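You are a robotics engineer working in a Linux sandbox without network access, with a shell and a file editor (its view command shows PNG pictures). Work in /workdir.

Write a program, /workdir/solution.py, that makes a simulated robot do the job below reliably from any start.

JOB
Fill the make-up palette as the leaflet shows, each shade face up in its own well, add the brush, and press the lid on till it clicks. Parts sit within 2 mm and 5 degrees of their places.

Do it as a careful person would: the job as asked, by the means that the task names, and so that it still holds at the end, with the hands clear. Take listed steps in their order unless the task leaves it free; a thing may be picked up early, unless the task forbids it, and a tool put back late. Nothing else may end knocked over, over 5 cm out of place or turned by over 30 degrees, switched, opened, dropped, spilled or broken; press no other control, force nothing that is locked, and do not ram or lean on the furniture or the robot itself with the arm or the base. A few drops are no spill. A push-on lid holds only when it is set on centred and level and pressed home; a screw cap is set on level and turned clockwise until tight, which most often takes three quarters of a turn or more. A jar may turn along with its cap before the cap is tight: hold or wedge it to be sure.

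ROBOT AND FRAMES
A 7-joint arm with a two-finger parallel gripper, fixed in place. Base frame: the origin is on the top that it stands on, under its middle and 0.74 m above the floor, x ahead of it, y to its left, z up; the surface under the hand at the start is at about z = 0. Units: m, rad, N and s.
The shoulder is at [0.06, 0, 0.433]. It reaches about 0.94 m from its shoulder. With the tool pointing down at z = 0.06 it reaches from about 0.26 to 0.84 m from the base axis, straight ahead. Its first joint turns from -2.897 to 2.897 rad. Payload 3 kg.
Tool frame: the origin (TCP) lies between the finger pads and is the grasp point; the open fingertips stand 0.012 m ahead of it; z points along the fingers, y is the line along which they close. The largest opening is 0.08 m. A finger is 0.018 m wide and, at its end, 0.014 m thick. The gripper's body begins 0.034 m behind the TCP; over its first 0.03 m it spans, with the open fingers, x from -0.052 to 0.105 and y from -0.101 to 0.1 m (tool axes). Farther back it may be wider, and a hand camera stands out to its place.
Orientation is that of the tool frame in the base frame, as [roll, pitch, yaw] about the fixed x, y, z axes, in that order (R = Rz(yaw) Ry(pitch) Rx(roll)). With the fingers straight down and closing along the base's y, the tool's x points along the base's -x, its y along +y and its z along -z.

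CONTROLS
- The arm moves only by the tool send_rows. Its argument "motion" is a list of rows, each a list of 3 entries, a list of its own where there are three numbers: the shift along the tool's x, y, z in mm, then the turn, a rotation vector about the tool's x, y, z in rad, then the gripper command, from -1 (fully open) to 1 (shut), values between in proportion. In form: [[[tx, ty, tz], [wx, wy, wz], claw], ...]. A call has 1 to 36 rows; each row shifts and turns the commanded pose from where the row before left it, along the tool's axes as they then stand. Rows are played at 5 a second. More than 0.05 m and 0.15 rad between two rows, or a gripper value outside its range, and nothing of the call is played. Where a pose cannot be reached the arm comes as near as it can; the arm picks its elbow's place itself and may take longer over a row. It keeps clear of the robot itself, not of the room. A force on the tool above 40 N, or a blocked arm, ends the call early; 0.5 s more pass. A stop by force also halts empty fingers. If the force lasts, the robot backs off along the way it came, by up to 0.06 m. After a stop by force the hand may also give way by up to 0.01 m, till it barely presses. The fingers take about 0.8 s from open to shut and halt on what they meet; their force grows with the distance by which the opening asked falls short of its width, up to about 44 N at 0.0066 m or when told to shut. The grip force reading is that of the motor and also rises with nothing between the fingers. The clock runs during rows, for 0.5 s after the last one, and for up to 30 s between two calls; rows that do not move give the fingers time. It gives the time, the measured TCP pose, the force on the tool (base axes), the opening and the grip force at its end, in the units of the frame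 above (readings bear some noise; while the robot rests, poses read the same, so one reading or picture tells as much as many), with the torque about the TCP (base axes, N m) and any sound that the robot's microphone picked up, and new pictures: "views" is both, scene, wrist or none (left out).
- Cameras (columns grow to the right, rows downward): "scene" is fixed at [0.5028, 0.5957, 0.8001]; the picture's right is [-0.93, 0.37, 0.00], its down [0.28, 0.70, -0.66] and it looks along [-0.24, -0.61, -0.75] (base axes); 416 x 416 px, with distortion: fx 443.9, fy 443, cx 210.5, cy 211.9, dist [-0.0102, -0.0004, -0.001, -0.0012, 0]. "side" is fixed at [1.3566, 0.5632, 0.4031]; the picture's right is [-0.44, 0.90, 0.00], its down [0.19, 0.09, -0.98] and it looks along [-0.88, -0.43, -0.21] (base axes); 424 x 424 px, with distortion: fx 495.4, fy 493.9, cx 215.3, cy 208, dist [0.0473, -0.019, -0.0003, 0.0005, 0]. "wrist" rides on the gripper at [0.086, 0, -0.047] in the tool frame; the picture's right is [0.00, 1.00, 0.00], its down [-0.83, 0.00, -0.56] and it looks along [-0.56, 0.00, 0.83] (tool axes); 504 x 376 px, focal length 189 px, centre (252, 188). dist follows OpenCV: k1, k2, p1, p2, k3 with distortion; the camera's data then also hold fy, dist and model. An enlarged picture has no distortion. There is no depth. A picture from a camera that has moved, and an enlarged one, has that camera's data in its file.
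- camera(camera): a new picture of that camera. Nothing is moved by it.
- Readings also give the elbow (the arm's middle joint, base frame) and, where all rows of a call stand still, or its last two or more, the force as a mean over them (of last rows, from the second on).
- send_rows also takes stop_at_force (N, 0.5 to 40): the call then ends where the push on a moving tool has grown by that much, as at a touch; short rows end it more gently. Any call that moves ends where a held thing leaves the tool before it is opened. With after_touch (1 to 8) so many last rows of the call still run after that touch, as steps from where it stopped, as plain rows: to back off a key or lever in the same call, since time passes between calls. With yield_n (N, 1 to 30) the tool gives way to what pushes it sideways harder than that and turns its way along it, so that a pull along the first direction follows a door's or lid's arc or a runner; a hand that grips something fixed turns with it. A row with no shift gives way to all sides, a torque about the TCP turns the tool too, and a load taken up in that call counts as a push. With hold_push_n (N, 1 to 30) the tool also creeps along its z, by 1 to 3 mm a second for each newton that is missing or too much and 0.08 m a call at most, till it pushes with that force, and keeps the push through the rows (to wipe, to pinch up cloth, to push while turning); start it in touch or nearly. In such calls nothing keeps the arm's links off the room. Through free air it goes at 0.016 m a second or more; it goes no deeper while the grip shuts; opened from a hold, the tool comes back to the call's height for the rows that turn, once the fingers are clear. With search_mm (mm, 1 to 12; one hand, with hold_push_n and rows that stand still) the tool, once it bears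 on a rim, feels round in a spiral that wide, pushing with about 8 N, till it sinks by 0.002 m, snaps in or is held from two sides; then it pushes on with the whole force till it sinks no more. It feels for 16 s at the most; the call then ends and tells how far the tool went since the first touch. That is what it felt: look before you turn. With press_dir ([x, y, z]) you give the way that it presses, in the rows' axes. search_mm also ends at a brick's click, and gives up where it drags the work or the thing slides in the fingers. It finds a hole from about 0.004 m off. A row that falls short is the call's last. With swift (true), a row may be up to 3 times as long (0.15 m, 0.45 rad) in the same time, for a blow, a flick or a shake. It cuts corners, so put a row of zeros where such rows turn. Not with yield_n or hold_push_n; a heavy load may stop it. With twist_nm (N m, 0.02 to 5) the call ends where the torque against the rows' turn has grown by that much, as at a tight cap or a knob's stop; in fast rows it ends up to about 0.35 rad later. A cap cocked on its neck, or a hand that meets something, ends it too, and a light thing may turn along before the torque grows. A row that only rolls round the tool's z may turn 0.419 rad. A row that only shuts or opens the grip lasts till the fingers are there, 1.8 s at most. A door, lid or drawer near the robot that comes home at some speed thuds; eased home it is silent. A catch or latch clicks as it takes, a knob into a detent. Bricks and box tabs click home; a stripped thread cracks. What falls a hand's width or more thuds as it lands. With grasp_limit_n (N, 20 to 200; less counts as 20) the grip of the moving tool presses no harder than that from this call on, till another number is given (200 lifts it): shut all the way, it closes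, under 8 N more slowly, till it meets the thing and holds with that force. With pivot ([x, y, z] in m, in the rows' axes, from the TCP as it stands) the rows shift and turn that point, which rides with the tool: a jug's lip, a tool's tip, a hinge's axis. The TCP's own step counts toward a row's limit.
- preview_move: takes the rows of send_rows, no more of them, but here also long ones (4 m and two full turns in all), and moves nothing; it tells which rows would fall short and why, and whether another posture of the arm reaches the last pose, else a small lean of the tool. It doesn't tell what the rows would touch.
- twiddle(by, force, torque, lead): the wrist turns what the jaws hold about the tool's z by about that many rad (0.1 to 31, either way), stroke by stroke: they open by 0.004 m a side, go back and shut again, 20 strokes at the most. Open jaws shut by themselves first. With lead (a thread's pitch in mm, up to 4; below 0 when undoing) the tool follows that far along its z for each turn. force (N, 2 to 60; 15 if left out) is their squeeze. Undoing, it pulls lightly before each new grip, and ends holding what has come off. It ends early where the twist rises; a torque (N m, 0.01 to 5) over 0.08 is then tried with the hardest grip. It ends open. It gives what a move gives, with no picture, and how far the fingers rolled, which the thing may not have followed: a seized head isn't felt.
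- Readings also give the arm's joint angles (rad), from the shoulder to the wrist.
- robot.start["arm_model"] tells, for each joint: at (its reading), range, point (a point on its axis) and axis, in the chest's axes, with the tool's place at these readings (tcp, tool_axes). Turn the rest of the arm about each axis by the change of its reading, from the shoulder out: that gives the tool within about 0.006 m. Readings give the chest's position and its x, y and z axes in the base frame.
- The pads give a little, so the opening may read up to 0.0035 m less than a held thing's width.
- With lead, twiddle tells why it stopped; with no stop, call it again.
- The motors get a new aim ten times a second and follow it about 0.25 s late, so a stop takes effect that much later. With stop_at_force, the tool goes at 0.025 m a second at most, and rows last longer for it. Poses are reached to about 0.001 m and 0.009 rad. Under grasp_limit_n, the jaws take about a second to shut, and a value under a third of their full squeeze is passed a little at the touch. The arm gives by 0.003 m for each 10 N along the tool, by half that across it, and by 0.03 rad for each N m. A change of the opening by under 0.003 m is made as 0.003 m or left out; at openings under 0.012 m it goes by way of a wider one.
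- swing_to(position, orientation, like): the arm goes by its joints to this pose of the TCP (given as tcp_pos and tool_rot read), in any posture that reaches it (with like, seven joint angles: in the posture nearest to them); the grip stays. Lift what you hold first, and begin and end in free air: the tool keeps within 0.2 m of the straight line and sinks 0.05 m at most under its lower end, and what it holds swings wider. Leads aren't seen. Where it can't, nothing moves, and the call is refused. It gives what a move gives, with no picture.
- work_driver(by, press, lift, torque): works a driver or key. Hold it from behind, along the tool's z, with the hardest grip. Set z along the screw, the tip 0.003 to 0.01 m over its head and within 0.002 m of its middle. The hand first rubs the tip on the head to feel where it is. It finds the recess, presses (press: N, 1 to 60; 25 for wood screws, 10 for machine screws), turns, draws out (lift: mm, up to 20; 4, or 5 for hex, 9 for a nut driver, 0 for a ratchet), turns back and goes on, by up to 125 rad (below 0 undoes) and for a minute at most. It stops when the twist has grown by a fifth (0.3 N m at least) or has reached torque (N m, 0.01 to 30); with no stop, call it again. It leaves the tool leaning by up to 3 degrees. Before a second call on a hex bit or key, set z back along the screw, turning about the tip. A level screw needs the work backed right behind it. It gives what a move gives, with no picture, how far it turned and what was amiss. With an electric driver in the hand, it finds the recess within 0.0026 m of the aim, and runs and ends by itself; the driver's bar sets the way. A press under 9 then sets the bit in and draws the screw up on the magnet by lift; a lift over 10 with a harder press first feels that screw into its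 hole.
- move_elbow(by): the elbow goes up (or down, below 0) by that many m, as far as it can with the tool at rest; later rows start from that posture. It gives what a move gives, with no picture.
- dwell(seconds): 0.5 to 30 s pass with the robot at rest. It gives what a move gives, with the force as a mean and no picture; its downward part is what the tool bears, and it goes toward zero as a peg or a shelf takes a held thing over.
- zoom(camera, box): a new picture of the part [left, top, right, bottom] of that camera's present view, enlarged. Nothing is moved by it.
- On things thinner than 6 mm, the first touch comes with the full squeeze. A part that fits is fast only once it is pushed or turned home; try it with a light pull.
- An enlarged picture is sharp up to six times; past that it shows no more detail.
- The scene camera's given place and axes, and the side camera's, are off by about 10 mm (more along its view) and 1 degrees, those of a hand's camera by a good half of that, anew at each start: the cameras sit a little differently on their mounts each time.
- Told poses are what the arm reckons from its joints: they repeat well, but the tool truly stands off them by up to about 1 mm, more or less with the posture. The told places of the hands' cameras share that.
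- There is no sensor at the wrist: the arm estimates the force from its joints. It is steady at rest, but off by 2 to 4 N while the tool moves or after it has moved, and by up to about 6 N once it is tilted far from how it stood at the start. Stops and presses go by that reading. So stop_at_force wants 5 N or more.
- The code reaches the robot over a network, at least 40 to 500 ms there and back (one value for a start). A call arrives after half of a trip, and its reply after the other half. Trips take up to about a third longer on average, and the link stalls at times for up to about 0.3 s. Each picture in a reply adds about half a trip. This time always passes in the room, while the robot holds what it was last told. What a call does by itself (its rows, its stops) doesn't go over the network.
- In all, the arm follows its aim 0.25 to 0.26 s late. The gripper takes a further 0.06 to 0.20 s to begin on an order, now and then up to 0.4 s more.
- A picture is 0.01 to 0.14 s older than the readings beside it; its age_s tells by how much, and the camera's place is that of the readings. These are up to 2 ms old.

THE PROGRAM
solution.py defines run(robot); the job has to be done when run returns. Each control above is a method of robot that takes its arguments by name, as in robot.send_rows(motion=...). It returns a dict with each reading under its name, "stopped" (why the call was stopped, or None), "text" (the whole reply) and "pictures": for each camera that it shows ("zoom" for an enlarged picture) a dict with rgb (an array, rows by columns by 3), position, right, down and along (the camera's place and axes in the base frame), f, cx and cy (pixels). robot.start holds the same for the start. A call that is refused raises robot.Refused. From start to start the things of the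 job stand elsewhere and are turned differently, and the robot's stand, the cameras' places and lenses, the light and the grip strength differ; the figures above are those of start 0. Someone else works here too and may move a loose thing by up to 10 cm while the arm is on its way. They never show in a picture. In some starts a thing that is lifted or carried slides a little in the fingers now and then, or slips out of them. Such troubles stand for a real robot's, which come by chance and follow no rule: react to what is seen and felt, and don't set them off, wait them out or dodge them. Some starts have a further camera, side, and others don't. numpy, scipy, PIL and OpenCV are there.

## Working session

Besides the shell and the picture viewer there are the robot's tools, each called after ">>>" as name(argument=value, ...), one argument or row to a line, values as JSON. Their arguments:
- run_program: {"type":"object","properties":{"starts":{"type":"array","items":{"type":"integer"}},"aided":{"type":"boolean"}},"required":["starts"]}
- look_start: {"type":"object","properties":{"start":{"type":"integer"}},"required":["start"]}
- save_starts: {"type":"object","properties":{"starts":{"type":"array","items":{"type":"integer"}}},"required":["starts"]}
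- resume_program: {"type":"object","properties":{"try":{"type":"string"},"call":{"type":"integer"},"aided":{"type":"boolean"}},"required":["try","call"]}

Start 0 reads:
t: 0.0
tcp_pos: [0.3798, -0.4031, 0.3004]
tool_rot: [3.141, 0.0, -3.14]
contact_force: [0.0, 0.0, 0.0]
torque: [0.0, 0.0, 0.0]
opening: 0.0799
gripper_force: 0.1
joint angles: [-0.86, 0.089, -0.04, 2.328, 0.005, 0.726, -0.906]
elbow: [0.13, -0.0859, 0.74]
chest position: [-0.0, -0.0001, 0.433]
chest axes: [[1.0, 0.0004, 0.0], [-0.0004, 1.0, 0.0], [0.0, 0.0, 1.0]]
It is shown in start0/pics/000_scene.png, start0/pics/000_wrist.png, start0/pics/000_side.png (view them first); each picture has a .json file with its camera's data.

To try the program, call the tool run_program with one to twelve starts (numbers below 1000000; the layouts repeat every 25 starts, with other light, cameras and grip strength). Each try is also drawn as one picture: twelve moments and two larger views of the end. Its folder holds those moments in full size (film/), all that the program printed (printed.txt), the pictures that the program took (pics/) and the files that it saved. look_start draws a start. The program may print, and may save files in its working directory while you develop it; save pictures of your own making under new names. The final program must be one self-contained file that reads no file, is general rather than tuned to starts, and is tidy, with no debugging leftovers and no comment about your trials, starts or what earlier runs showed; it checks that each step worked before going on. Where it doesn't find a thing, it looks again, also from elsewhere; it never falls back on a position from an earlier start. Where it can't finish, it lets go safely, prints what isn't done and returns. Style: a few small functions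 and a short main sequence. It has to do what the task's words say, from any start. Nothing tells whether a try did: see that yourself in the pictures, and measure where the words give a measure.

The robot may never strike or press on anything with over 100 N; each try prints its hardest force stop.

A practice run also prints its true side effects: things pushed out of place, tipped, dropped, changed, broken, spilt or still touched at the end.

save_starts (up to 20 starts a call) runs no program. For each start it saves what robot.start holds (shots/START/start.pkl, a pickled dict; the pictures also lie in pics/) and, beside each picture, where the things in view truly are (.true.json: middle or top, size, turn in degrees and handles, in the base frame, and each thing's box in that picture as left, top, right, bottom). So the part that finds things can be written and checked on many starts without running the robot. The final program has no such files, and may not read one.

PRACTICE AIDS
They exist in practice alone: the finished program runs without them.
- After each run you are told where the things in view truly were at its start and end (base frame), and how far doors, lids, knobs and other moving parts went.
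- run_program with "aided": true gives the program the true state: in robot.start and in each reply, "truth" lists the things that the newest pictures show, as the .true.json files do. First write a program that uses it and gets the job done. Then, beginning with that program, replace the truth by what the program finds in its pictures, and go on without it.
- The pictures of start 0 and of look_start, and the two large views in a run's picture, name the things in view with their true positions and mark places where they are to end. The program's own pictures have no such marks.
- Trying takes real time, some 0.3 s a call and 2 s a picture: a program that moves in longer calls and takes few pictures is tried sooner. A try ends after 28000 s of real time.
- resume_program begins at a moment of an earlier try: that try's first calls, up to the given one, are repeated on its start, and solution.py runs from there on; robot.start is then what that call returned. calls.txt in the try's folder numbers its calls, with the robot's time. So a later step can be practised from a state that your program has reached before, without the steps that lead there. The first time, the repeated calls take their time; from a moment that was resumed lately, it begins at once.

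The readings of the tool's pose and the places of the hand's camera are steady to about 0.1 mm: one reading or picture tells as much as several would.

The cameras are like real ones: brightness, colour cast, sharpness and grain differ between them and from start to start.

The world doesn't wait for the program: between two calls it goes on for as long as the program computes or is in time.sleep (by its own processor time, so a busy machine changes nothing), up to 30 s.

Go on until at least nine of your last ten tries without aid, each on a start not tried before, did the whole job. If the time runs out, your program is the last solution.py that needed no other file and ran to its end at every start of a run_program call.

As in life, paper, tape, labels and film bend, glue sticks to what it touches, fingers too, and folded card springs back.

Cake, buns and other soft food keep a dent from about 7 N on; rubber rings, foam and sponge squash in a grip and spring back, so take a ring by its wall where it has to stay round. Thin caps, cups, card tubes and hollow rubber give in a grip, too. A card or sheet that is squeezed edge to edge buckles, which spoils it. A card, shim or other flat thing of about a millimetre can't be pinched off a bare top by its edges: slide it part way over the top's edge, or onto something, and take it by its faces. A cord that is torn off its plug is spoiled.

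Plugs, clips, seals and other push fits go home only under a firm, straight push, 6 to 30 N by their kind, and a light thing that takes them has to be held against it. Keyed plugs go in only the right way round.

```bash
cd /workdir; ls -laR . | head -50; cat start0/pics/*.json; nproc; python3 -V; pip list 2>/dev/null
```

```text
.:
total 16
drwxr-xr-x  4 agent agent 4096 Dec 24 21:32 .
drwxr-xr-x 22 root  root  4096 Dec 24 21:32 ..
drwxr-xr-x  2 agent agent 4096 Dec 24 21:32 pics
drwxr-xr-x  3 agent agent 4096 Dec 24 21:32 start0

./pics:
total 8
drwxr-xr-x 2 agent agent 4096 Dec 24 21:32 .
drwxr-xr-x 4 agent agent 4096 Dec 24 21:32 ..

./start0:
total 12
drwxr-xr-x 3 agent agent 4096 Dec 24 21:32 .
drwxr-xr-x 4 agent agent 4096 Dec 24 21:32 ..
drwxr-xr-x 2 agent agent 4096 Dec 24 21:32 pics

./start0/pics:
total 820
drwxr-xr-x 2 agent agent   4096 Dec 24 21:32 .
drwxr-xr-x 3 agent agent   4096 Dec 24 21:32 ..
-rw-r--r-- 1 agent agent    275 Jan  1  1970 000_scene.json
-rw-r--r-- 1 agent agent 253791 Jan  1  1970 000_scene.png
-rw-r--r-- 1 agent agent    276 Jan  1  1970 000_side.json
-rw-r--r-- 1 agent agent 277371 Jan  1  1970 000_side.png
-rw-r--r-- 1 agent agent    196 Jan  1  1970 000_wrist.json
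-rw-r--r-- 1 agent agent 286147 Jan  1  1970 000_wrist.png
{"position": [0.5028, 0.5957, 0.8001], "right": [-0.9287, 0.3709, 0.0], "down": [0.2796, 0.7, -0.6572], "along": [-0.2438, -0.6103, -0.7537], "f": 443.9, "cx": 210.5, "cy": 211.9, "fy": 443.0, "dist": [-0.0102, -0.0004, -0.001, -0.0012, 0], "model": "radial", "age_s": 0.022}{"position": [1.3566, 0.5632, 0.4031], "right": [-0.4386, 0.8987, 0.0], "down": [0.1883, 0.0919, -0.9778], "along": [-0.8787, -0.4288, -0.2095], "f": 495.4, "cx": 215.3, "cy": 208.0, "fy": 493.9, "dist": [0.0473, -0.019, -0.0003, 0.0005, 0], "model": "radial", "age_s": 0.029}{"position": [0.2935, -0.4029, 0.3485], "right": [-0.0017, 1.0, 0.0013], "down": [0.8268, 0.0006, 0.5626], "along": [0.5626, 0.0021, -0.8268], "f": 188.6, "cx": 252.0, "cy": 188.0, "age_s": 0.042}2
Python 3.13.15
```

View /workdir/start0/pics/000_scene.png

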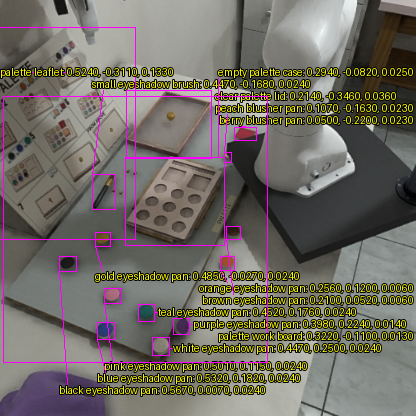

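View /workdir/start0/pics/000_wrist.png

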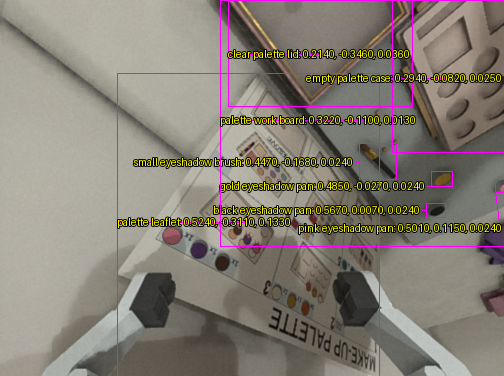

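View /workdir/start0/pics/000_side.png

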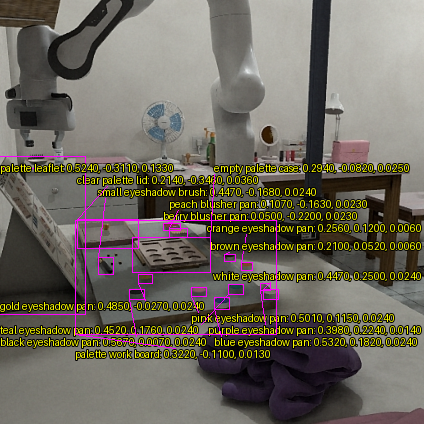

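>>> save_starts(
  starts=[0,1,2,3,4,5,6,7,8,9,10,11],
)

```text
shots/0: start.pkl, pics/000_scene.true.json, pics/000_wrist.true.json, pics/000_side.true.json
shots/1: start.pkl, pics/000_scene.true.json, pics/000_wrist.true.json, pics/000_side.true.json
shots/2: start.pkl, pics/000_scene.true.json, pics/000_wrist.true.json, pics/000_side.true.json
shots/3: start.pkl, pics/000_scene.true.json, pics/000_wrist.true.json, pics/000_side.true.json
shots/4: start.pkl, pics/000_scene.true.json, pics/000_wrist.true.json, pics/000_side.true.json
shots/5: start.pkl, pics/000_scene.true.json, pics/000_wrist.true.json, pics/000_side.true.json
shots/6: start.pkl, pics/000_scene.true.json, pics/000_wrist.true.json, pics/000_side.true.json
shots/7: start.pkl, pics/000_scene.true.json, pics/000_wrist.true.json, pics/000_side.true.json
shots/8: start.pkl, pics/000_scene.true.json, pics/000_wrist.true.json, pics/000_side.true.json
shots/9: start.pkl, pics/000_scene.true.json, pics/000_wrist.true.json, pics/000_side.true.json
shots/10: start.pkl, pics/000_scene.true.json, pics/000_wrist.true.json, pics/000_side.true.json
shots/11: start.pkl, pics/000_scene.true.json, pics/000_wrist.true.json, pics/000_side.true.json
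```

```bash
cd /workdir; ls shots/0/pics; python3 -c "
import json,pickle
d=json.load(open('shots/0/pics/000_scene.true.json'))
print(json.dumps(d,indent=0)[:200])
for t in (d if isinstance(d,list) else d.values()): print(t)
s=pickle.load(open('shots/0/start.pkl','rb'))
for k,v in s.items():
    if k!='pictures': print(k,v)
print({k:{a:(b if a!='rgb' else b.shape) for a,b in v.items()} for k,v in s['pictures'].items()})
"
```

```text
000_scene.json
000_scene.png
000_scene.true.json
000_side.json
000_side.png
000_side.true.json
000_wrist.json
000_wrist.png
000_wrist.true.json
{
"time_s": 0.0,
"things": [
{
"name": "white eyeshadow pan",
"centre": [
0.447,
0.25,
0.024
],
"size": [
0.03,
0.03,
0.012
],
"yaw": 131.0,
"tilt": 0,
"foot_top_z": [
0.018,
0.03
],
"box": [
152,
337
0.0
[{'name': 'white eyeshadow pan', 'centre': [0.447, 0.25, 0.024], 'size': [0.03, 0.03, 0.012], 'yaw': 131.0, 'tilt': 0, 'foot_top_z': [0.018, 0.03], 'box': [152, 337, 169, 355]}, {'name': 'gold eyeshadow pan', 'centre': [0.485, -0.027, 0.024], 'size': [0.03, 0.03, 0.012], 'yaw': 139.0, 'tilt': 0, 'foot_top_z': [0.018, 0.03], 'box': [95, 232, 110, 246]}, {'name': 'orange eyeshadow pan', 'centre': [0.256, 0.12, 0.006], 'size': [0.03, 0.03, 0.012], 'yaw': -126.0, 'tilt': 0, 'foot_top_z': [0.0, 0.012], 'box': [220, 256, 234, 270]}, {'name': 'pink eyeshadow pan', 'centre': [0.501, 0.115, 0.024], 'size': [0.03, 0.03, 0.012], 'yaw': 178.0, 'tilt': 0, 'foot_top_z': [0.018, 0.03], 'box': [104, 288, 121, 303]}, {'name': 'purple eyeshadow pan', 'centre': [0.398, 0.224, 0.014], 'size': [0.03, 0.03, 0.012], 'yaw': -144.0, 'tilt': 43, 'foot_top_z': [-0.003, 0.03], 'box': [173, 318, 189, 334]}, {'name': 'brown eyeshadow pan', 'centre': [0.21, 0.052, 0.006], 'size': [0.03, 0.03, 0.012], 'yaw': -156.0, 'tilt': 0, 'foot_top_z':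 [0.0, 0.012], 'box': [226, 226, 240, 239]}, {'name': 'teal eyeshadow pan', 'centre': [0.452, 0.176, 0.024], 'size': [0.03, 0.03, 0.012], 'yaw': -177.0, 'tilt': 0, 'foot_top_z': [0.018, 0.03], 'box': [138, 304, 154, 321]}, {'name': 'blue eyeshadow pan', 'centre': [0.532, 0.182, 0.024], 'size': [0.03, 0.03, 0.012], 'yaw': 114.0, 'tilt': 0, 'foot_top_z': [0.018, 0.03], 'box': [97, 322, 114, 339]}, {'name': 'black eyeshadow pan', 'centre': [0.567, 0.007, 0.024], 'size': [0.03, 0.03, 0.012], 'yaw': -105.0, 'tilt': 0, 'foot_top_z': [0.018, 0.03], 'box': [59, 256, 76, 271]}, {'name': 'berry blusher pan', 'centre': [0.05, -0.22, 0.023], 'size': [0.046, 0.046, 0.01], 'yaw': -137.0, 'tilt': 0, 'foot_top_z': [0.018, 0.029], 'box': [234, 127, 256, 140]}, {'name': 'peach blusher pan', 'centre': [0.107, -0.163, 0.023], 'size': [0.046, 0.046, 0.01], 'yaw': -134.0, 'tilt': 0, 'foot_top_z': [0.018, 0.029], 'box': [224, 152, 231, 162]}, {'name': 'small eyeshadow brush', 'centre': [0.447, -0.168, 0.024], 'size': [0.111, 0.012, 0.012], 'yaw': -128.0, 'tilt': 11, 'foot_top_z': [0.017, 0.031], 'box': [92, 174, 115, 209]}, {'name': 'clear palette lid', 'centre': [0.214, -0.346, 0.036], 'size': [0.233, 0.147, 0.036], 'yaw': -135.0, 'tilt': 0, 'foot_top_z': [0.018, 0.054], 'box': [126, 91, 212, 158]}, {'name': 'palette leaflet', 'centre': [0.524, -0.311, 0.133], 'size': [0.42, 0.193, 0.265], 'yaw': -135.0, 'tilt': 0, 'foot_top_z': [0.0, 0.265], 'box': [-4, 27, 135, 239]}, {'name': 'palette work board', 'centre': [0.322, -0.11, 0.013], 'size': [0.73, 0.34, 0.026], 'yaw': -135.0, 'tilt': 0, 'foot_top_z': [0.0, 0.026], 'box': [3, 96, 267, 362]}, {'name': 'empty palette case', 'centre': [0.294, -0.082, 0.025], 'size': [0.234, 0.148, 0.014], 'yaw': -135.0, 'tilt': 0, 'foot_top_z': [0.018, 0.032], 'box':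 [125, 157, 224, 245]}]
stopped None
text t: 0.0
tcp_pos: [0.3798, -0.4031, 0.3004]
tool_rot: [3.141, 0.0, -3.14]
contact_force: [0.0, 0.0, 0.0]
torque: [0.0, 0.0, 0.0]
opening: 0.0799
gripper_force: 0.1
joint angles: [-0.86, 0.089, -0.04, 2.328, 0.005, 0.726, -0.906]
elbow: [0.13, -0.0859, 0.74]
chest position: [-0.0, -0.0001, 0.433]
chest axes: [[1.0, 0.0004, 0.0], [-0.0004, 1.0, 0.0], [0.0, 0.0, 1.0]]
t 0.0
tcp_pos [0.3798, -0.4031, 0.3004]
tool_rot [3.141, 0.0, -3.14]
contact_force [0.0, 0.0, 0.0]
torque [0.0, 0.0, 0.0]
opening 0.0799
gripper_force 0.1
joint angles [-0.86, 0.089, -0.04, 2.328, 0.005, 0.726, -0.906]
elbow [0.13, -0.0859, 0.74]
chest position [-0.0, -0.0001, 0.433]
chest axes [[1.0, 0.0004, 0.0], [-0.0004, 1.0, 0.0], [0.0, 0.0, 1.0]]
arm_model {'at': [-0.8601, 0.08971, -0.04014, 2.3274, 0.00541, 0.72553, -0.90548], 'range': [[-2.86234, 2.86234], [-1.72788, 1.72788], [-2.86234, 2.86234], [0.10472, 3.03687], [-2.86234, 2.86234], [-0.57596, 3.12414], [-3.64774, 2.07694]], 'point': [[0.06, 0.0, 0.0], [0.06, 0.0, 0.0], [0.0785, -0.0215, 0.3148], [0.1295, -0.0858, 0.3074], [0.3254, -0.3341, 0.0745], [0.3254, -0.3341, 0.0745], [0.3798, -0.4032, -0.0326]], 'axis': [[0.0, 0.0, 1.0], [0.7579, 0.6524, 0.0], [0.0585, -0.0679, 0.996], [0.7834, 0.6215, -0.0036], [0.4098, -0.5209, -0.7488], [0.7859, 0.6183, 0.0], [-0.0006, 0.0008, -1.0]], 'slides': [False, False, False, False, False, False, False], 'tcp': [0.3797, -0.4031, -0.1326], 'tool_axes': [[-1.0, -0.0014, 0.0006], [-0.0014, 1.0, 0.0008], [-0.0006, 0.0008, -1.0]]}
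{'scene': {'position': array([0.5028, 0.5957, 0.8001]), 'right': array([-0.9287,  0.3709,  0.    ]), 'down': array([ 0.2796,  0.7   , -0.6572]), 'along': array([-0.2438, -0.6103, -0.7537]), 'f': 443.9, 'cx': 210.5, 'cy': 211.9, 'fy': 443.0, 'dist': array([-0.0102, -0.0004, -0.001 , -0.0012,  0.    ]), 'model': 'radial', 'age_s': 0.022, 'rgb': (416, 416, 3)}, 'wrist': {'position': array([ 0.2935, -0.4029,  0.3485]), 'right': array([-0.0017,  1.    ,  0.0013]), 'down': array([8.268e-01, 6.000e-04, 5.626e-01]), 'along': array([ 0.5626,  0.0021, -0.8268]), 'f': 188.6, 'cx': 252.0, 'cy': 188.0, 'age_s': 0.042, 'rgb': (376, 504, 3)}, 'side': {'position': array([1.3566, 0.5632, 0.4031]), 'right': array([-0.4386,  0.8987,  0.    ]), 'down': array([ 0.1883,  0.0919, -0.9778]), 'along': array([-0.8787, -0.4288, -0.2095]), 'f': 495.4, 'cx': 215.3, 'cy': 208.0, 'fy': 493.9, 'dist': array([ 0.0473, -0.019 , -0.0003,  0.0005,  0.    ]), 'model': 'radial', 'age_s': 0.029, 'rgb': (424, 424, 3)}}
```

>>> save_starts(
  starts=[12,13,14,15,16,17,18,19,20,21,22,23,24],
)

```text
shots/12: start.pkl, pics/000_scene.true.json, pics/000_wrist.true.json, pics/000_side.true.json
shots/13: start.pkl, pics/000_scene.true.json, pics/000_wrist.true.json, pics/000_side.true.json
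shots/14: start.pkl, pics/000_scene.true.json, pics/000_wrist.true.json, pics/000_side.true.json
shots/15: start.pkl, pics/000_scene.true.json, pics/000_wrist.true.json, pics/000_side.true.json
shots/16: start.pkl, pics/000_scene.true.json, pics/000_wrist.true.json, pics/000_side.true.json
shots/17: start.pkl, pics/000_scene.true.json, pics/000_wrist.true.json, pics/000_side.true.json
shots/18: start.pkl, pics/000_scene.true.json, pics/000_wrist.true.json, pics/000_side.true.json
shots/19: start.pkl, pics/000_scene.true.json, pics/000_wrist.true.json, pics/000_side.true.json
shots/20: start.pkl, pics/000_scene.true.json, pics/000_wrist.true.json, pics/000_side.true.json
shots/21: start.pkl, pics/000_scene.true.json, pics/000_wrist.true.json, pics/000_side.true.json
shots/22: start.pkl, pics/000_scene.true.json, pics/000_wrist.true.json, pics/000_side.true.json
shots/23: start.pkl, pics/000_scene.true.json, pics/000_wrist.true.json, pics/000_side.true.json
shots/24: start.pkl, pics/000_scene.true.json, pics/000_wrist.true.json, pics/000_side.true.json
```

```bash
cd /workdir; mkdir -p tmp; python3 -c "
import json,pickle
import numpy as np
from PIL import Image, ImageDraw
for part in range(3):
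  W=Image.new('RGB',(416*3,416*3))
  for j in range(9):
    i=part*9+j
    if i>24: break
    s=pickle.load(open(f'shots/{i}/start.pkl','rb'))
    im=Image.fromarray(s['pictures']['scene']['rgb']).resize((416,416))
    ImageDraw.Draw(im).text((5,5),str(i),fill='yellow')
    W.paste(im,(416*(j%3),416*(j//3)))
    print(i,list(s['pictures']),s['pictures']['scene']['rgb'].shape,s['pictures']['wrist']['rgb'].shape,s['tcp_pos'],s['tool_rot'],s['pictures']['scene']['position'],s['pictures']['wrist']['f'], s['chest position'])
  W.save(f'tmp/scenes{part}.png')
"
```

```text
0 ['scene', 'wrist', 'side'] (416, 416, 3) (376, 504, 3) [0.3798, -0.4031, 0.3004] [3.141, 0.0, -3.14] [0.5028 0.5957 0.8001] 188.6 [-0.0, -0.0001, 0.433]
1 ['scene', 'wrist', 'side'] (416, 416, 3) (376, 504, 3) [0.2379, -0.3645, 0.2807] [3.142, 0.0, 3.141] [0.9128 0.0844 0.8954] 188.6 [-0.0, 0.0001, 0.433]
2 ['scene', 'wrist', 'side'] (416, 416, 3) (376, 504, 3) [0.4308, 0.3574, 0.3416] [3.141, 0.0, -3.141] [-0.0244  0.845   0.7723] 188.6 [-0.0001, 0.0, 0.4329]
3 ['scene', 'wrist', 'side'] (416, 416, 3) (376, 504, 3) [0.4618, 0.1492, 0.269] [3.142, 0.0, -3.141] [-0.0224 -0.5306  0.8368] 188.6 [-0.0, -0.0001, 0.433]
4 ['scene', 'wrist', 'side'] (416, 416, 3) (376, 504, 3) [0.3455, -0.3773, 0.3269] [-3.14, 0.002, 3.14] [ 0.9096 -0.035   0.8824] 188.6 [0.0003, 0.0, 0.4331]
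5 ['scene', 'wrist', 'side'] (416, 416, 3) (376, 504, 3) [0.4772, -0.0862, 0.29] [-3.142, 0.0, 3.14] [ 1.122  -0.0318  0.7283] 188.6 [0.0001, 0.0, 0.433]
6 ['scene', 'wrist', 'side'] (416, 416, 3) (376, 504, 3) [0.3698, -0.2375, 0.2653] [3.141, 0.0, -3.14] [0.6375 0.4718 0.7802] 188.6 [-0.0, -0.0, 0.433]
7 ['scene', 'wrist', 'side'] (416, 416, 3) (376, 504, 3) [0.3566, -0.3292, 0.3052] [3.142, 0.0, 3.142] [0.5417 0.4106 0.8775] 188.6 [0.0001, -0.0001, 0.433]
8 ['scene', 'wrist', 'side'] (416, 416, 3) (376, 504, 3) [0.3115, 0.2576, 0.3563] [-3.141, 0.0, -3.14] [0.5774 0.5087 0.9132] 188.6 [0.0, 0.0001, 0.433]
9 ['scene', 'wrist', 'side'] (416, 416, 3) (376, 504, 3) [0.2884, -0.2986, 0.3585] [3.142, 0.0, -3.14] [0.6098 0.589  0.6814] 188.6 [-0.0, -0.0, 0.4329]
10 ['scene', 'wrist', 'side'] (416, 416, 3) (376, 504, 3) [0.4393, 0.177, 0.3509] [-3.141, 0.0, -3.14] [0.7863 0.3001 0.8244] 188.6 [-0.0002, 0.0001, 0.4332]
11 ['scene', 'wrist', 'side'] (416, 416, 3) (376, 504, 3) [-0.0059, 0.4552, 0.3597] [3.141, 0.0, 3.141] [-0.2348  1.0039  0.6359] 188.6 [-0.0, -0.0001, 0.4329]
12 ['scene', 'wrist', 'side'] (416, 416, 3) (376, 504, 3) [0.0196, 0.3811, 0.2933] [3.138, 0.002, -3.14] [-0.1382  1.0602  1.1948] 188.6 [-0.0, 0.0001, 0.433]
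13 ['scene', 'wrist', 'side'] (416, 416, 3) (376, 504, 3) [0.5561, 0.0646, 0.2578] [3.141, 0.0, -3.14] [0.3786 0.7286 0.7621] 188.6 [-0.0001, 0.0001, 0.4329]
14 ['scene', 'wrist', 'side'] (416, 416, 3) (376, 504, 3) [0.3887, -0.2906, 0.2932] [-3.142, 0.0, 3.142] [1.2101 0.1016 0.8558] 188.6 [-0.0001, -0.0, 0.4331]
15 ['scene', 'wrist', 'side'] (416, 416, 3) (376, 504, 3) [0.3884, 0.2944, 0.3524] [-3.14, -0.002, 3.141] [-0.288   1.3924  0.8262] 188.6 [0.0003, 0.0001, 0.4329]
16 ['scene', 'wrist', 'side'] (416, 416, 3) (376, 504, 3) [0.1743, -0.3993, 0.3501] [3.14, 0.0, -3.135] [0.9403 0.1038 0.7557] 188.6 [-0.0001, -0.0, 0.4329]
17 ['scene', 'wrist', 'side'] (416, 416, 3) (376, 504, 3) [0.4834, 0.0367, 0.2696] [-3.141, -0.002, 3.141] [-0.1305 -0.7814  0.6358] 188.6 [-0.0001, 0.0001, 0.433]
18 ['scene', 'wrist', 'side'] (416, 416, 3) (376, 504, 3) [0.0683, 0.4392, 0.3444] [3.142, 0.0, 3.14] [-0.2195  1.0119  0.7221] 188.6 [-0.0001, -0.0001, 0.4331]
19 ['scene', 'wrist', 'side'] (416, 416, 3) (376, 504, 3) [0.153, 0.477, 0.3168] [3.142, 0.0, -3.142] [0.0364 0.8416 0.6828] 188.6 [0.0001, 0.0002, 0.433]
20 ['scene', 'wrist', 'side'] (416, 416, 3) (376, 504, 3) [0.2265, -0.391, 0.349] [-3.141, 0.0, -3.142] [1.0455 0.03   0.7324] 188.6 [-0.0001, -0.0001, 0.4331]
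21 ['scene', 'wrist', 'side'] (416, 416, 3) (376, 504, 3) [0.362, -0.2939, 0.3065] [3.141, 0.0, -3.141] [0.8885 0.2982 0.7941] 188.6 [0.0001, 0.0, 0.4328]
22 ['scene', 'wrist', 'side'] (416, 416, 3) (376, 504, 3) [0.2329, -0.4207, 0.3244] [-3.141, 0.0, -3.14] [0.5478 0.7513 1.0188] 188.6 [-0.0002, -0.0, 0.433]
23 ['scene', 'wrist', 'side'] (416, 416, 3) (376, 504, 3) [0.5358, -0.0233, 0.2648] [3.14, 0.0, 3.14] [0.569  0.4913 0.8257] 188.6 [-0.0, -0.0001, 0.4331]
24 ['scene', 'wrist', 'side'] (416, 416, 3) (376, 504, 3) [0.6291, 0.2351, 0.2819] [-3.142, 0.0, -3.141] [-0.296   1.3229  1.4652] 188.6 [0.0, 0.0002, 0.433]
```

View /workdir/tmp/scenes0.png

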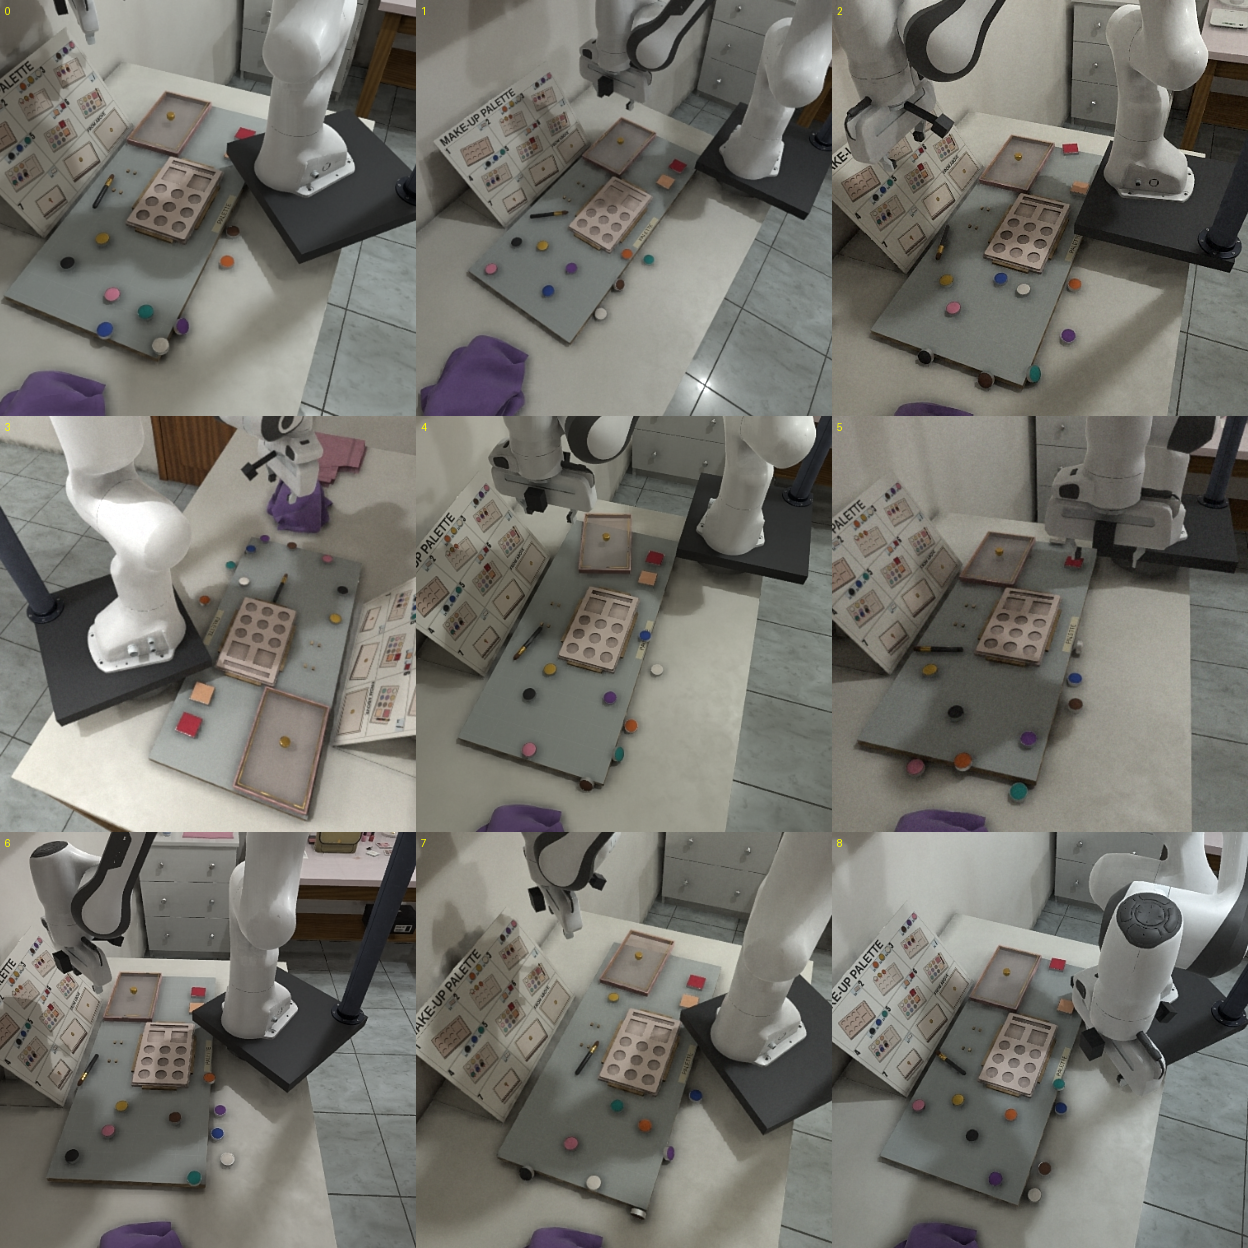

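View /workdir/tmp/scenes1.png

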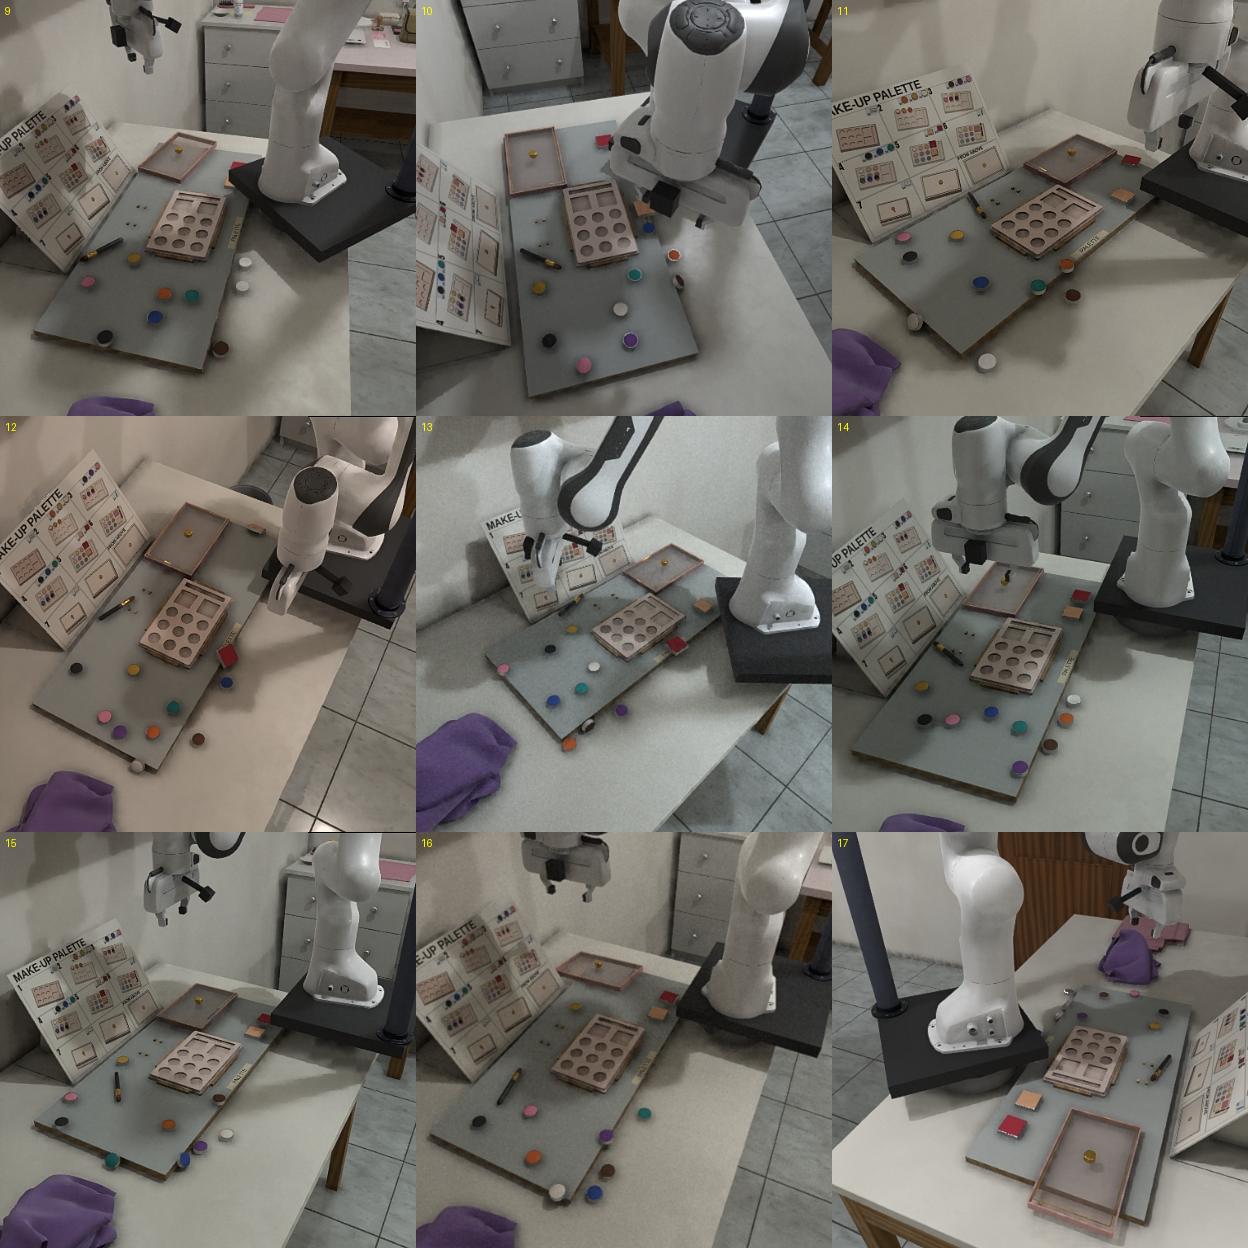

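View /workdir/tmp/scenes2.png

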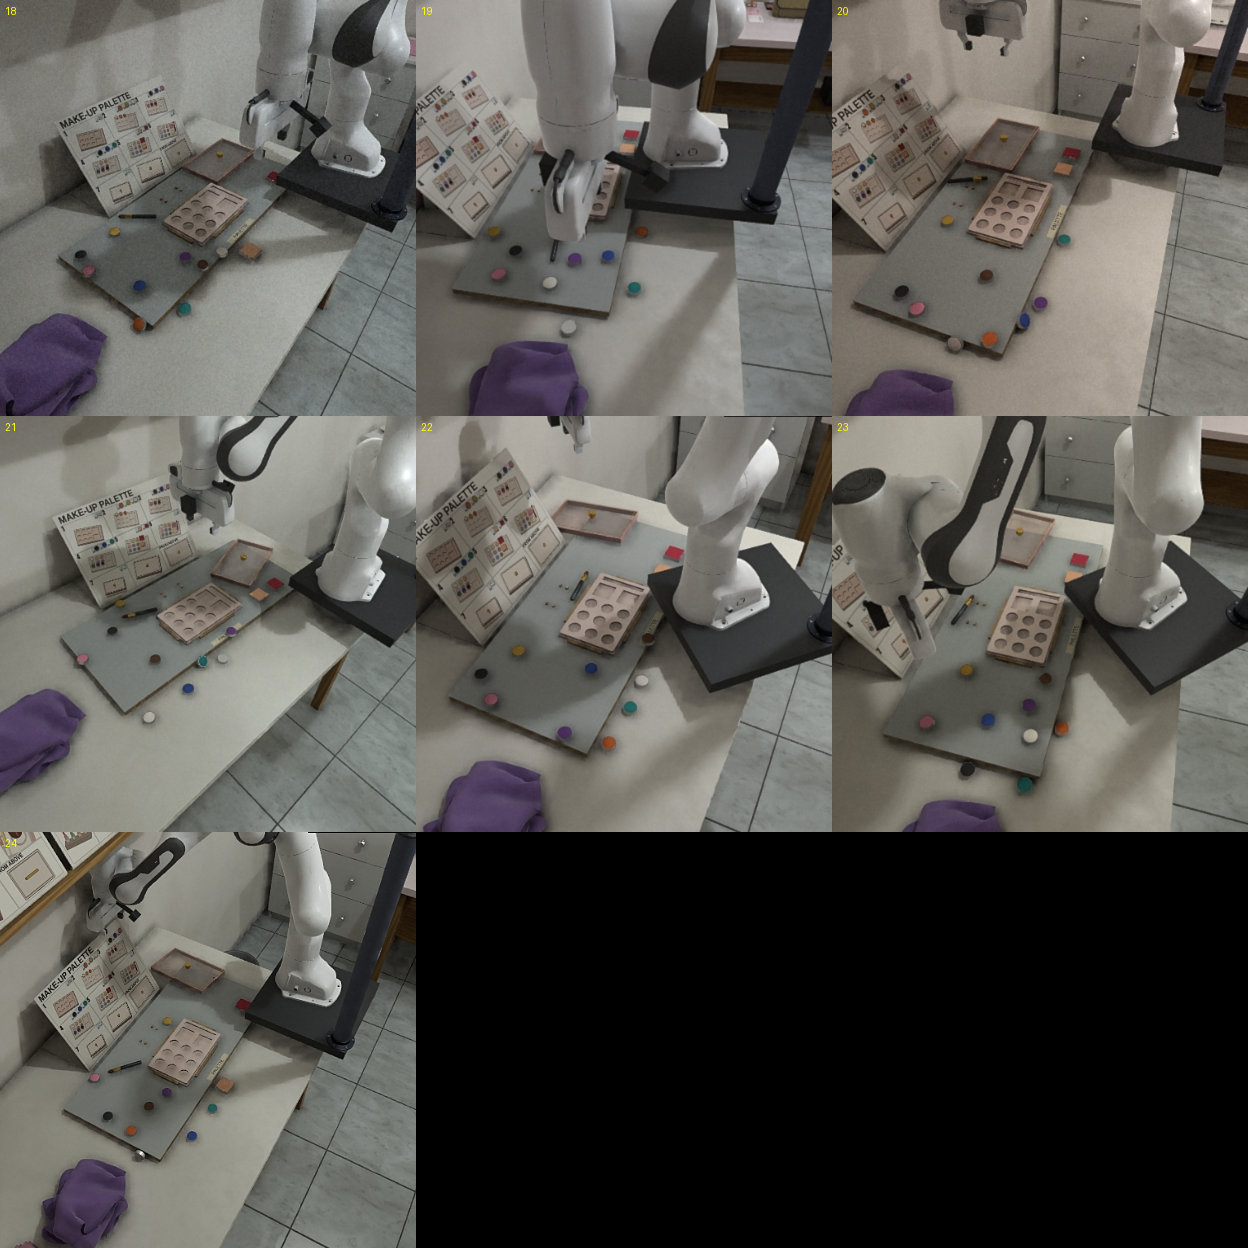

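```bash
cd /workdir; cat > tmp/tab.py <<'E'
import json,glob,numpy as np
def truth(i):
    T={}
    for f in glob.glob(f'shots/{i}/pics/*.true.json'):
        for t in json.load(open(f))['things']: T[t['name']]=t
    return T
if __name__=='__main__':
  for i in range(25):
    T=truth(i)
    b=T['palette work board']; c=np.array(b['centre'][:2]); a=np.radians(b['yaw'])
    R=np.array([[np.cos(a),np.sin(a)],[-np.sin(a),np.cos(a)]])
    rb=R@-c
    print(i,'board',b['centre'],b['yaw'],'robot in board',rb.round(2),len(T))
    s=''
    for n in ['empty palette case','clear palette lid','palette leaflet','small eyeshadow brush','berry blusher pan','peach blusher pan']:
        if n not in T: s+=' MISSING '+n; continue
        t=T[n];p=R@(np.array(t['centre'][:2])-c)
        s+=f" {n.split()[-1][:4]}({p[0]*1e3:.0f},{p[1]*1e3:.0f},{t['centre'][2]*1e3:.0f},y{(t['yaw']-b['yaw']+180)%360-180:.0f},t{t['tilt']})"
    print('   ',s)
    s=''
    for n,t in T.items():
        if 'eyeshadow pan' in n and (t['tilt']>2 or np.hypot(*t['centre'][:2])<0.27): 
            p=R@(np.array(t['centre'][:2])-c)
            s+=f" {n.split()[0]}{t['centre']} r{np.hypot(*t['centre'][:2]):.2f} t{t['tilt']}"
    print('   ',s)
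E
python3 tmp/tab.py
```

```text
0 board [0.322, -0.11, 0.013] -135.0 robot in board [ 0.15 -0.31] 16
     case(0,-40,25,y0,t0) lid(243,91,36,y0,t0) leaf(-1,285,133,y0,t0) brus(-47,129,24,y7,t11) pan(270,-115,23,y-2,t0) pan(190,-115,23,y1,t0)
     purple[0.398, 0.224, 0.014] r0.46 t43 brown[0.21, 0.052, 0.006] r0.22 t0
1 board [0.4, -0.306, 0.013] 180.0 robot in board [ 0.4  -0.31] 16
     case(0,-40,25,y0,t0) lid(243,90,36,y0,t0) leaf(-0,285,133,y0,t0) brus(-109,105,24,y-47,t0) pan(270,-115,23,y-2,t0) pan(190,-115,23,y1,t0)
     brown[0.575, -0.123, 0.014] r0.59 t43
2 board [0.306, 0.2, 0.013] -90.0 robot in board [ 0.2  -0.31] 16
     case(-0,-40,25,y0,t0) lid(243,90,36,y0,t0) leaf(0,285,133,y0,t0) brus(-108,145,24,y-164,t0) pan(357,-35,23,y24,t0) pan(190,-115,23,y1,t0)
     brown[0.206, 0.576, 0.014] r0.61 t50 teal[0.126, 0.536, 0.015] r0.55 t52 black[0.337, 0.574, 0.015] r0.67 t56
3 board [0.322, -0.11, 0.013] -135.0 robot in board [ 0.15 -0.31] 16
     case(0,-40,25,y0,t0) lid(243,91,36,y0,t0) MISSING palette leaflet brus(-187,-30,24,y176,t0) pan(270,-115,23,y-2,t0) pan(190,-115,23,y1,t0)
     orange[0.228, 0.102, 0.006] r0.25 t0
4 board [0.4, -0.306, 0.013] 180.0 robot in board [ 0.4  -0.31] 16
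     case(0,-40,25,y0,t0) lid(291,40,36,y16,t0) leaf(-0,285,133,y0,t0) brus(-100,119,24,y166,t0) pan(270,-115,23,y-2,t0) pan(190,-115,23,y1,t0)
     brown[0.774, -0.17, 0.015] r0.79 t58 teal[0.696, -0.126, 0.015] r0.71 t53
5 board [0.4, -0.306, 0.013] 180.0 robot in board [ 0.4  -0.31] 15
     case(0,-40,25,y0,t0) lid(243,90,36,y0,t0) MISSING palette leaflet brus(-122,115,24,y102,t0) pan(270,-115,23,y-2,t0) pan(374,-49,18,y-90,t38)
     white[0.435, -0.121, 0.015] r0.45 t90
6 board [0.287, -0.146, 0.013] -135.0 robot in board [ 0.1  -0.31] 16
     case(-1,-40,25,y0,t0) lid(243,90,36,y0,t0) leaf(33,291,133,y0,t0) brus(-71,156,24,y168,t0) pan(269,-115,23,y-2,t0) pan(190,-115,23,y1,t0)
     orange[0.231, 0.033, 0.024] r0.23 t0
7 board [0.287, -0.146, 0.013] -135.0 robot in board [ 0.1  -0.31] 16
     case(-1,-40,25,y0,t0) lid(298,67,36,y-3,t0) leaf(-78,294,133,y0,t0) brus(-67,78,24,y-7,t0) pan(269,-115,23,y-2,t0) pan(190,-115,23,y1,t0)
     purple[0.327, 0.148, 0.015] r0.36 t56 brown[0.443, 0.231, 0.015] r0.50 t90 blue[0.199, 0.05, 0.006] r0.21 t0 black[0.617, 0.056, 0.014] r0.62 t49Traceback (most recent call last):
  File "/workdir/tmp/tab.py", line 10, in <module>
    b=T['palette work board']; c=np.array(b['centre'][:2]); a=np.radians(b['yaw'])
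      ~^^^^^^^^^^^^^^^^^^^^^^
KeyError: 'palette work board'
```

```bash
cd /workdir; cat > tmp/tab.py <<'E'
import json,glob,numpy as np
def truth(i):
    T={}
    for f in glob.glob(f'/workdir/shots/{i}/pics/*.true.json'):
        for t in json.load(open(f))['things']: T[t['name']]=t
    return T
def frame(T):
    b=T['empty palette case']; a=np.radians(b['yaw'])
    R=np.array([[np.cos(a),np.sin(a)],[-np.sin(a),np.cos(a)]])
    c=np.array(b['centre'][:2])+R.T@[0,0.04]
    return b,R,c
if __name__=='__main__':
  for i in range(25):
    T=truth(i)
    b,R,c=frame(T)
    rb=R@-c
    print(i,'case',b['centre'],b['yaw'],'robot in board',rb.round(2),len(T))
    s=''
    for n in ['clear palette lid','palette leaflet','small eyeshadow brush','berry blusher pan','peach blusher pan']:
        if n not in T: s+=' MISSING '+n; continue
        t=T[n];p=R@(np.array(t['centre'][:2])-c)
        s+=f" {n.split()[-1][:4]}({p[0]*1e3:.0f},{p[1]*1e3:.0f},{t['centre'][2]*1e3:.0f},y{(t['yaw']-b['yaw']+180)%360-180:.0f},t{t['tilt']},r{np.hypot(*t['centre'][:2]):.2f})"
    print('   ',s)
    s=''
    for n,t in T.items():
        if 'eyeshadow pan' in n and (t['tilt']>2 or np.hypot(*t['centre'][:2])<0.27 or np.hypot(*t['centre'][:2])>.76): 
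            p=R@(np.array(t['centre'][:2])-c)
            s+=f" {n.split()[0]}({p[0]*1e3:.0f},{p[1]*1e3:.0f},{t['centre'][2]*1e3:.0f}) r{np.hypot(*t['centre'][:2]):.2f} t{t['tilt']};"
    print('   ',s)
E
python3 tmp/tab.py
```

```text
0 case [0.294, -0.082, 0.025] -135.0 robot in board [ 0.15 -0.31] 16
     lid(243,90,36,y0,t0,r0.41) leaf(-1,285,133,y0,t0,r0.61) brus(-47,129,24,y7,t11,r0.48) pan(270,-115,23,y-2,t0,r0.23) pan(190,-115,23,y1,t0,r0.19)
     purple(-290,-183,14) r0.46 t43; brown(-35,-194,6) r0.22 t0;
1 case [0.4, -0.266, 0.025] 180.0 robot in board [ 0.4  -0.31] 16
     lid(243,90,36,y0,t0,r0.43) leaf(-0,285,133,y0,t0,r0.71) brus(-109,105,24,y-47,t0,r0.65) pan(270,-115,23,y-2,t0,r0.23) pan(190,-115,23,y1,t0,r0.28)
     pink(-329,116,24) r0.84 t0; brown(-175,-183,14) r0.59 t43; black(-232,117,24) r0.76 t0;
2 case [0.266, 0.2, 0.025] -90.0 robot in board [ 0.2  -0.31] 16
     lid(243,90,36,y0,t0,r0.40) leaf(0,285,133,y0,t0,r0.62) brus(-108,145,24,y-164,t0,r0.55) pan(357,-35,23,y24,t0,r0.31) pan(190,-115,23,y1,t0,r0.19)
     brown(-376,-100,14) r0.61 t50; teal(-336,-180,15) r0.55 t52; black(-374,31,15) r0.67 t56;
3 case [0.294, -0.082, 0.025] -135.0 robot in board [ 0.15 -0.31] 16
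     lid(243,90,36,y0,t0,r0.41) MISSING palette leaflet brus(-187,-30,24,y176,t0,r0.44) pan(270,-115,23,y-2,t0,r0.23) pan(190,-115,23,y1,t0,r0.19)
     orange(-83,-217,6) r0.25 t0;
4 case [0.4, -0.266, 0.025] 180.0 robot in board [ 0.4  -0.31] 16
     lid(291,40,36,y16,t0,r0.36) leaf(-0,285,133,y0,t0,r0.71) brus(-100,119,24,y166,t0,r0.66) pan(270,-115,23,y-2,t0,r0.23) pan(190,-115,23,y1,t0,r0.28)
     pink(-345,4,24) r0.81 t0; brown(-374,-136,15) r0.79 t58; teal(-296,-180,15) r0.71 t53;
5 case [0.4, -0.266, 0.025] 180.0 robot in board [ 0.4  -0.31] 15
     lid(243,90,36,y0,t0,r0.43) MISSING palette leaflet brus(-122,115,24,y102,t0,r0.67) pan(270,-115,23,y-2,t0,r0.23) pan(374,-49,18,y-90,t38,r0.26)
     white(-35,-185,15) r0.45 t90; orange(-363,-39,24) r0.81 t0; pink(-385,44,6) r0.86 t0; teal(-386,-145,6) r0.80 t0;
6 case [0.259, -0.117, 0.025] -135.0 robot in board [ 0.1  -0.31] 16
     lid(243,90,36,y0,t0,r0.42) leaf(33,292,133,y0,t0,r0.60) brus(-71,157,24,y168,t0,r0.49) pan(270,-115,23,y-2,t0,r0.26) pan(191,-115,23,y1,t0,r0.21)
     orange(-86,-166,24) r0.23 t0;
7 case [0.259, -0.117, 0.025] -135.0 robot in board [ 0.1  -0.31] 16
     lid(298,67,36,y-3,t0,r0.42) leaf(-77,294,133,y0,t0,r0.63) brus(-66,79,24,y-7,t0,r0.42) pan(270,-115,23,y-2,t0,r0.26) pan(191,-115,23,y1,t0,r0.21)
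     purple(-235,-179,15) r0.36 t56; brown(-376,-156,15) r0.50 t90; blue(-76,-201,6) r0.21 t0; black(-375,91,14) r0.62 t49;
8 case [0.365, -0.011, 0.025] -135.0 robot in board [ 0.25 -0.31] 14
     lid(243,90,36,y0,t0,r0.40) MISSING palette leaflet brus(-88,122,24,y70,t0,r0.55) pan(346,-41,23,y94,t0,r0.28) pan(190,-114,23,y1,t0,r0.20)
    
9 case [0.294, -0.082, 0.025] -135.0 robot in board [ 0.15 -0.31] 16
     lid(288,76,36,y167,t0,r0.41) leaf(-1,285,133,y0,t0,r0.61) brus(-137,131,24,y144,t0,r0.52) pan(270,-115,23,y-2,t0,r0.23) pan(190,-115,23,y1,t0,r0.19)
     white(-157,-205,5) r0.32 t177; purple(-86,-198,5) r0.26 t177;
10 case [0.33, -0.047, 0.025] -135.0 robot in board [ 0.2  -0.31] 15
     lid(243,89,36,y0,t0,r0.40) MISSING palette leaflet brus(-77,111,24,y-130,t0,r0.50) pan(270,-115,23,y-2,t0,r0.20) pan(9,-161,23,y-180,t0,r0.24)
     brown(-204,-183,14) r0.42 t46;
11 case [0.266, 0.4, 0.025] -90.0 robot in board [ 0.4  -0.31] 14
     lid(243,90,36,y0,t0,r0.43) MISSING palette leaflet brus(-77,118,24,y-111,t0,r0.64) pan(348,-37,23,y-71,t0,r0.27) pan(190,-115,23,y1,t0,r0.28)
     white(-376,-56,14) r0.82 t49; pink(-262,141,24) r0.80 t0; purple(-342,-207,5) r0.75 t177; black(-289,79,24) r0.79 t0;
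12 case [0.266, 0.4, 0.025] -90.0 robot in board [ 0.4  -0.31] 15
     lid(243,90,36,y0,t0,r0.43) MISSING palette leaflet brus(-48,138,24,y-22,t101,r0.63) pan(-40,-176,21,y-23,t33,r0.46) pan(374,-60,18,y90,t38,r0.25)
     white(-376,-127,14) r0.80 t48; pink(-316,-4,24) r0.78 t0; purple(-331,-54,24) r0.77 t0; black(-244,126,24) r0.78 t0;
13 case [0.365, -0.011, 0.025] -135.0 robot in board [ 0.25 -0.31] 16
     lid(243,90,36,y0,t0,r0.40) leaf(0,285,133,y0,t0,r0.64) brus(-85,157,24,y14,t0,r0.57) pan(16,-162,23,y85,t0,r0.27) pan(190,-114,23,y1,t0,r0.20)
     brown(-301,-184,15) r0.56 t90;
14 case [0.3, -0.266, 0.025] 180.0 robot in board [ 0.3  -0.31] 16
     lid(243,90,36,y0,t0,r0.40) leaf(-0,285,133,y0,t0,r0.66) brus(-52,116,24,y61,t0,r0.55) pan(270,-115,23,y-2,t0,r0.19) pan(190,-115,23,y1,t0,r0.22)
     white(-91,-199,5) r0.41 t177;
15 case [0.266, 0.4, 0.025] -90.0 robot in board [ 0.4  -0.31] 16
     lid(243,90,36,y0,t0,r0.43) leaf(0,285,133,y0,t0,r0.71) brus(-184,74,24,y-142,t0,r0.70) pan(270,-115,23,y-2,t0,r0.23) pan(190,-115,23,y1,t0,r0.28)
     pink(-269,143,24) r0.81 t0; teal(-378,-52,14) r0.82 t44; blue(-310,-179,15) r0.72 t55; black(-347,104,24) r0.85 t0;
16 case [0.3, -0.266, 0.025] 180.0 robot in board [ 0.3  -0.31] 16
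     lid(308,130,33,y-93,t6,r0.44) leaf(-0,285,133,y0,t0,r0.66) brus(-190,91,24,y10,t0,r0.63) pan(270,-115,23,y-2,t0,r0.19) pan(190,-115,23,y1,t0,r0.22)
    
17 case [0.259, -0.117, 0.025] -135.0 robot in board [ 0.1  -0.31] 16
     lid(299,54,36,y1,t0,r0.41) MISSING palette leaflet brus(-28,131,24,y-14,t0,r0.46) pan(270,-115,23,y-2,t0,r0.26) pan(191,-115,23,y1,t0,r0.21)
     white(-170,-180,15) r0.30 t49; orange(-227,-179,15) r0.35 t55; teal(-318,-203,5) r0.43 t177; blue(-67,-209,6) r0.19 t0;
18 case [0.266, 0.4, 0.025] -90.0 robot in board [ 0.4  -0.31] 15
     lid(243,90,36,y0,t0,r0.43) MISSING palette leaflet brus(-137,108,24,y127,t11,r0.68) pan(270,-115,23,y-2,t0,r0.23) pan(-40,-217,5,y177,t0,r0.45)
     orange(-377,-142,14) r0.79 t45; pink(-352,57,24) r0.84 t0; black(-331,115,24) r0.84 t0;Traceback (most recent call last):
  File "/workdir/tmp/tab.py", line 15, in <module>
    b,R,c=frame(T)
          ~~~~~^^^
  File "/workdir/tmp/tab.py", line 8, in frame
    b=T['empty palette case']; a=np.radians(b['yaw'])
      ~^^^^^^^^^^^^^^^^^^^^^^
KeyError: 'empty palette case'
```

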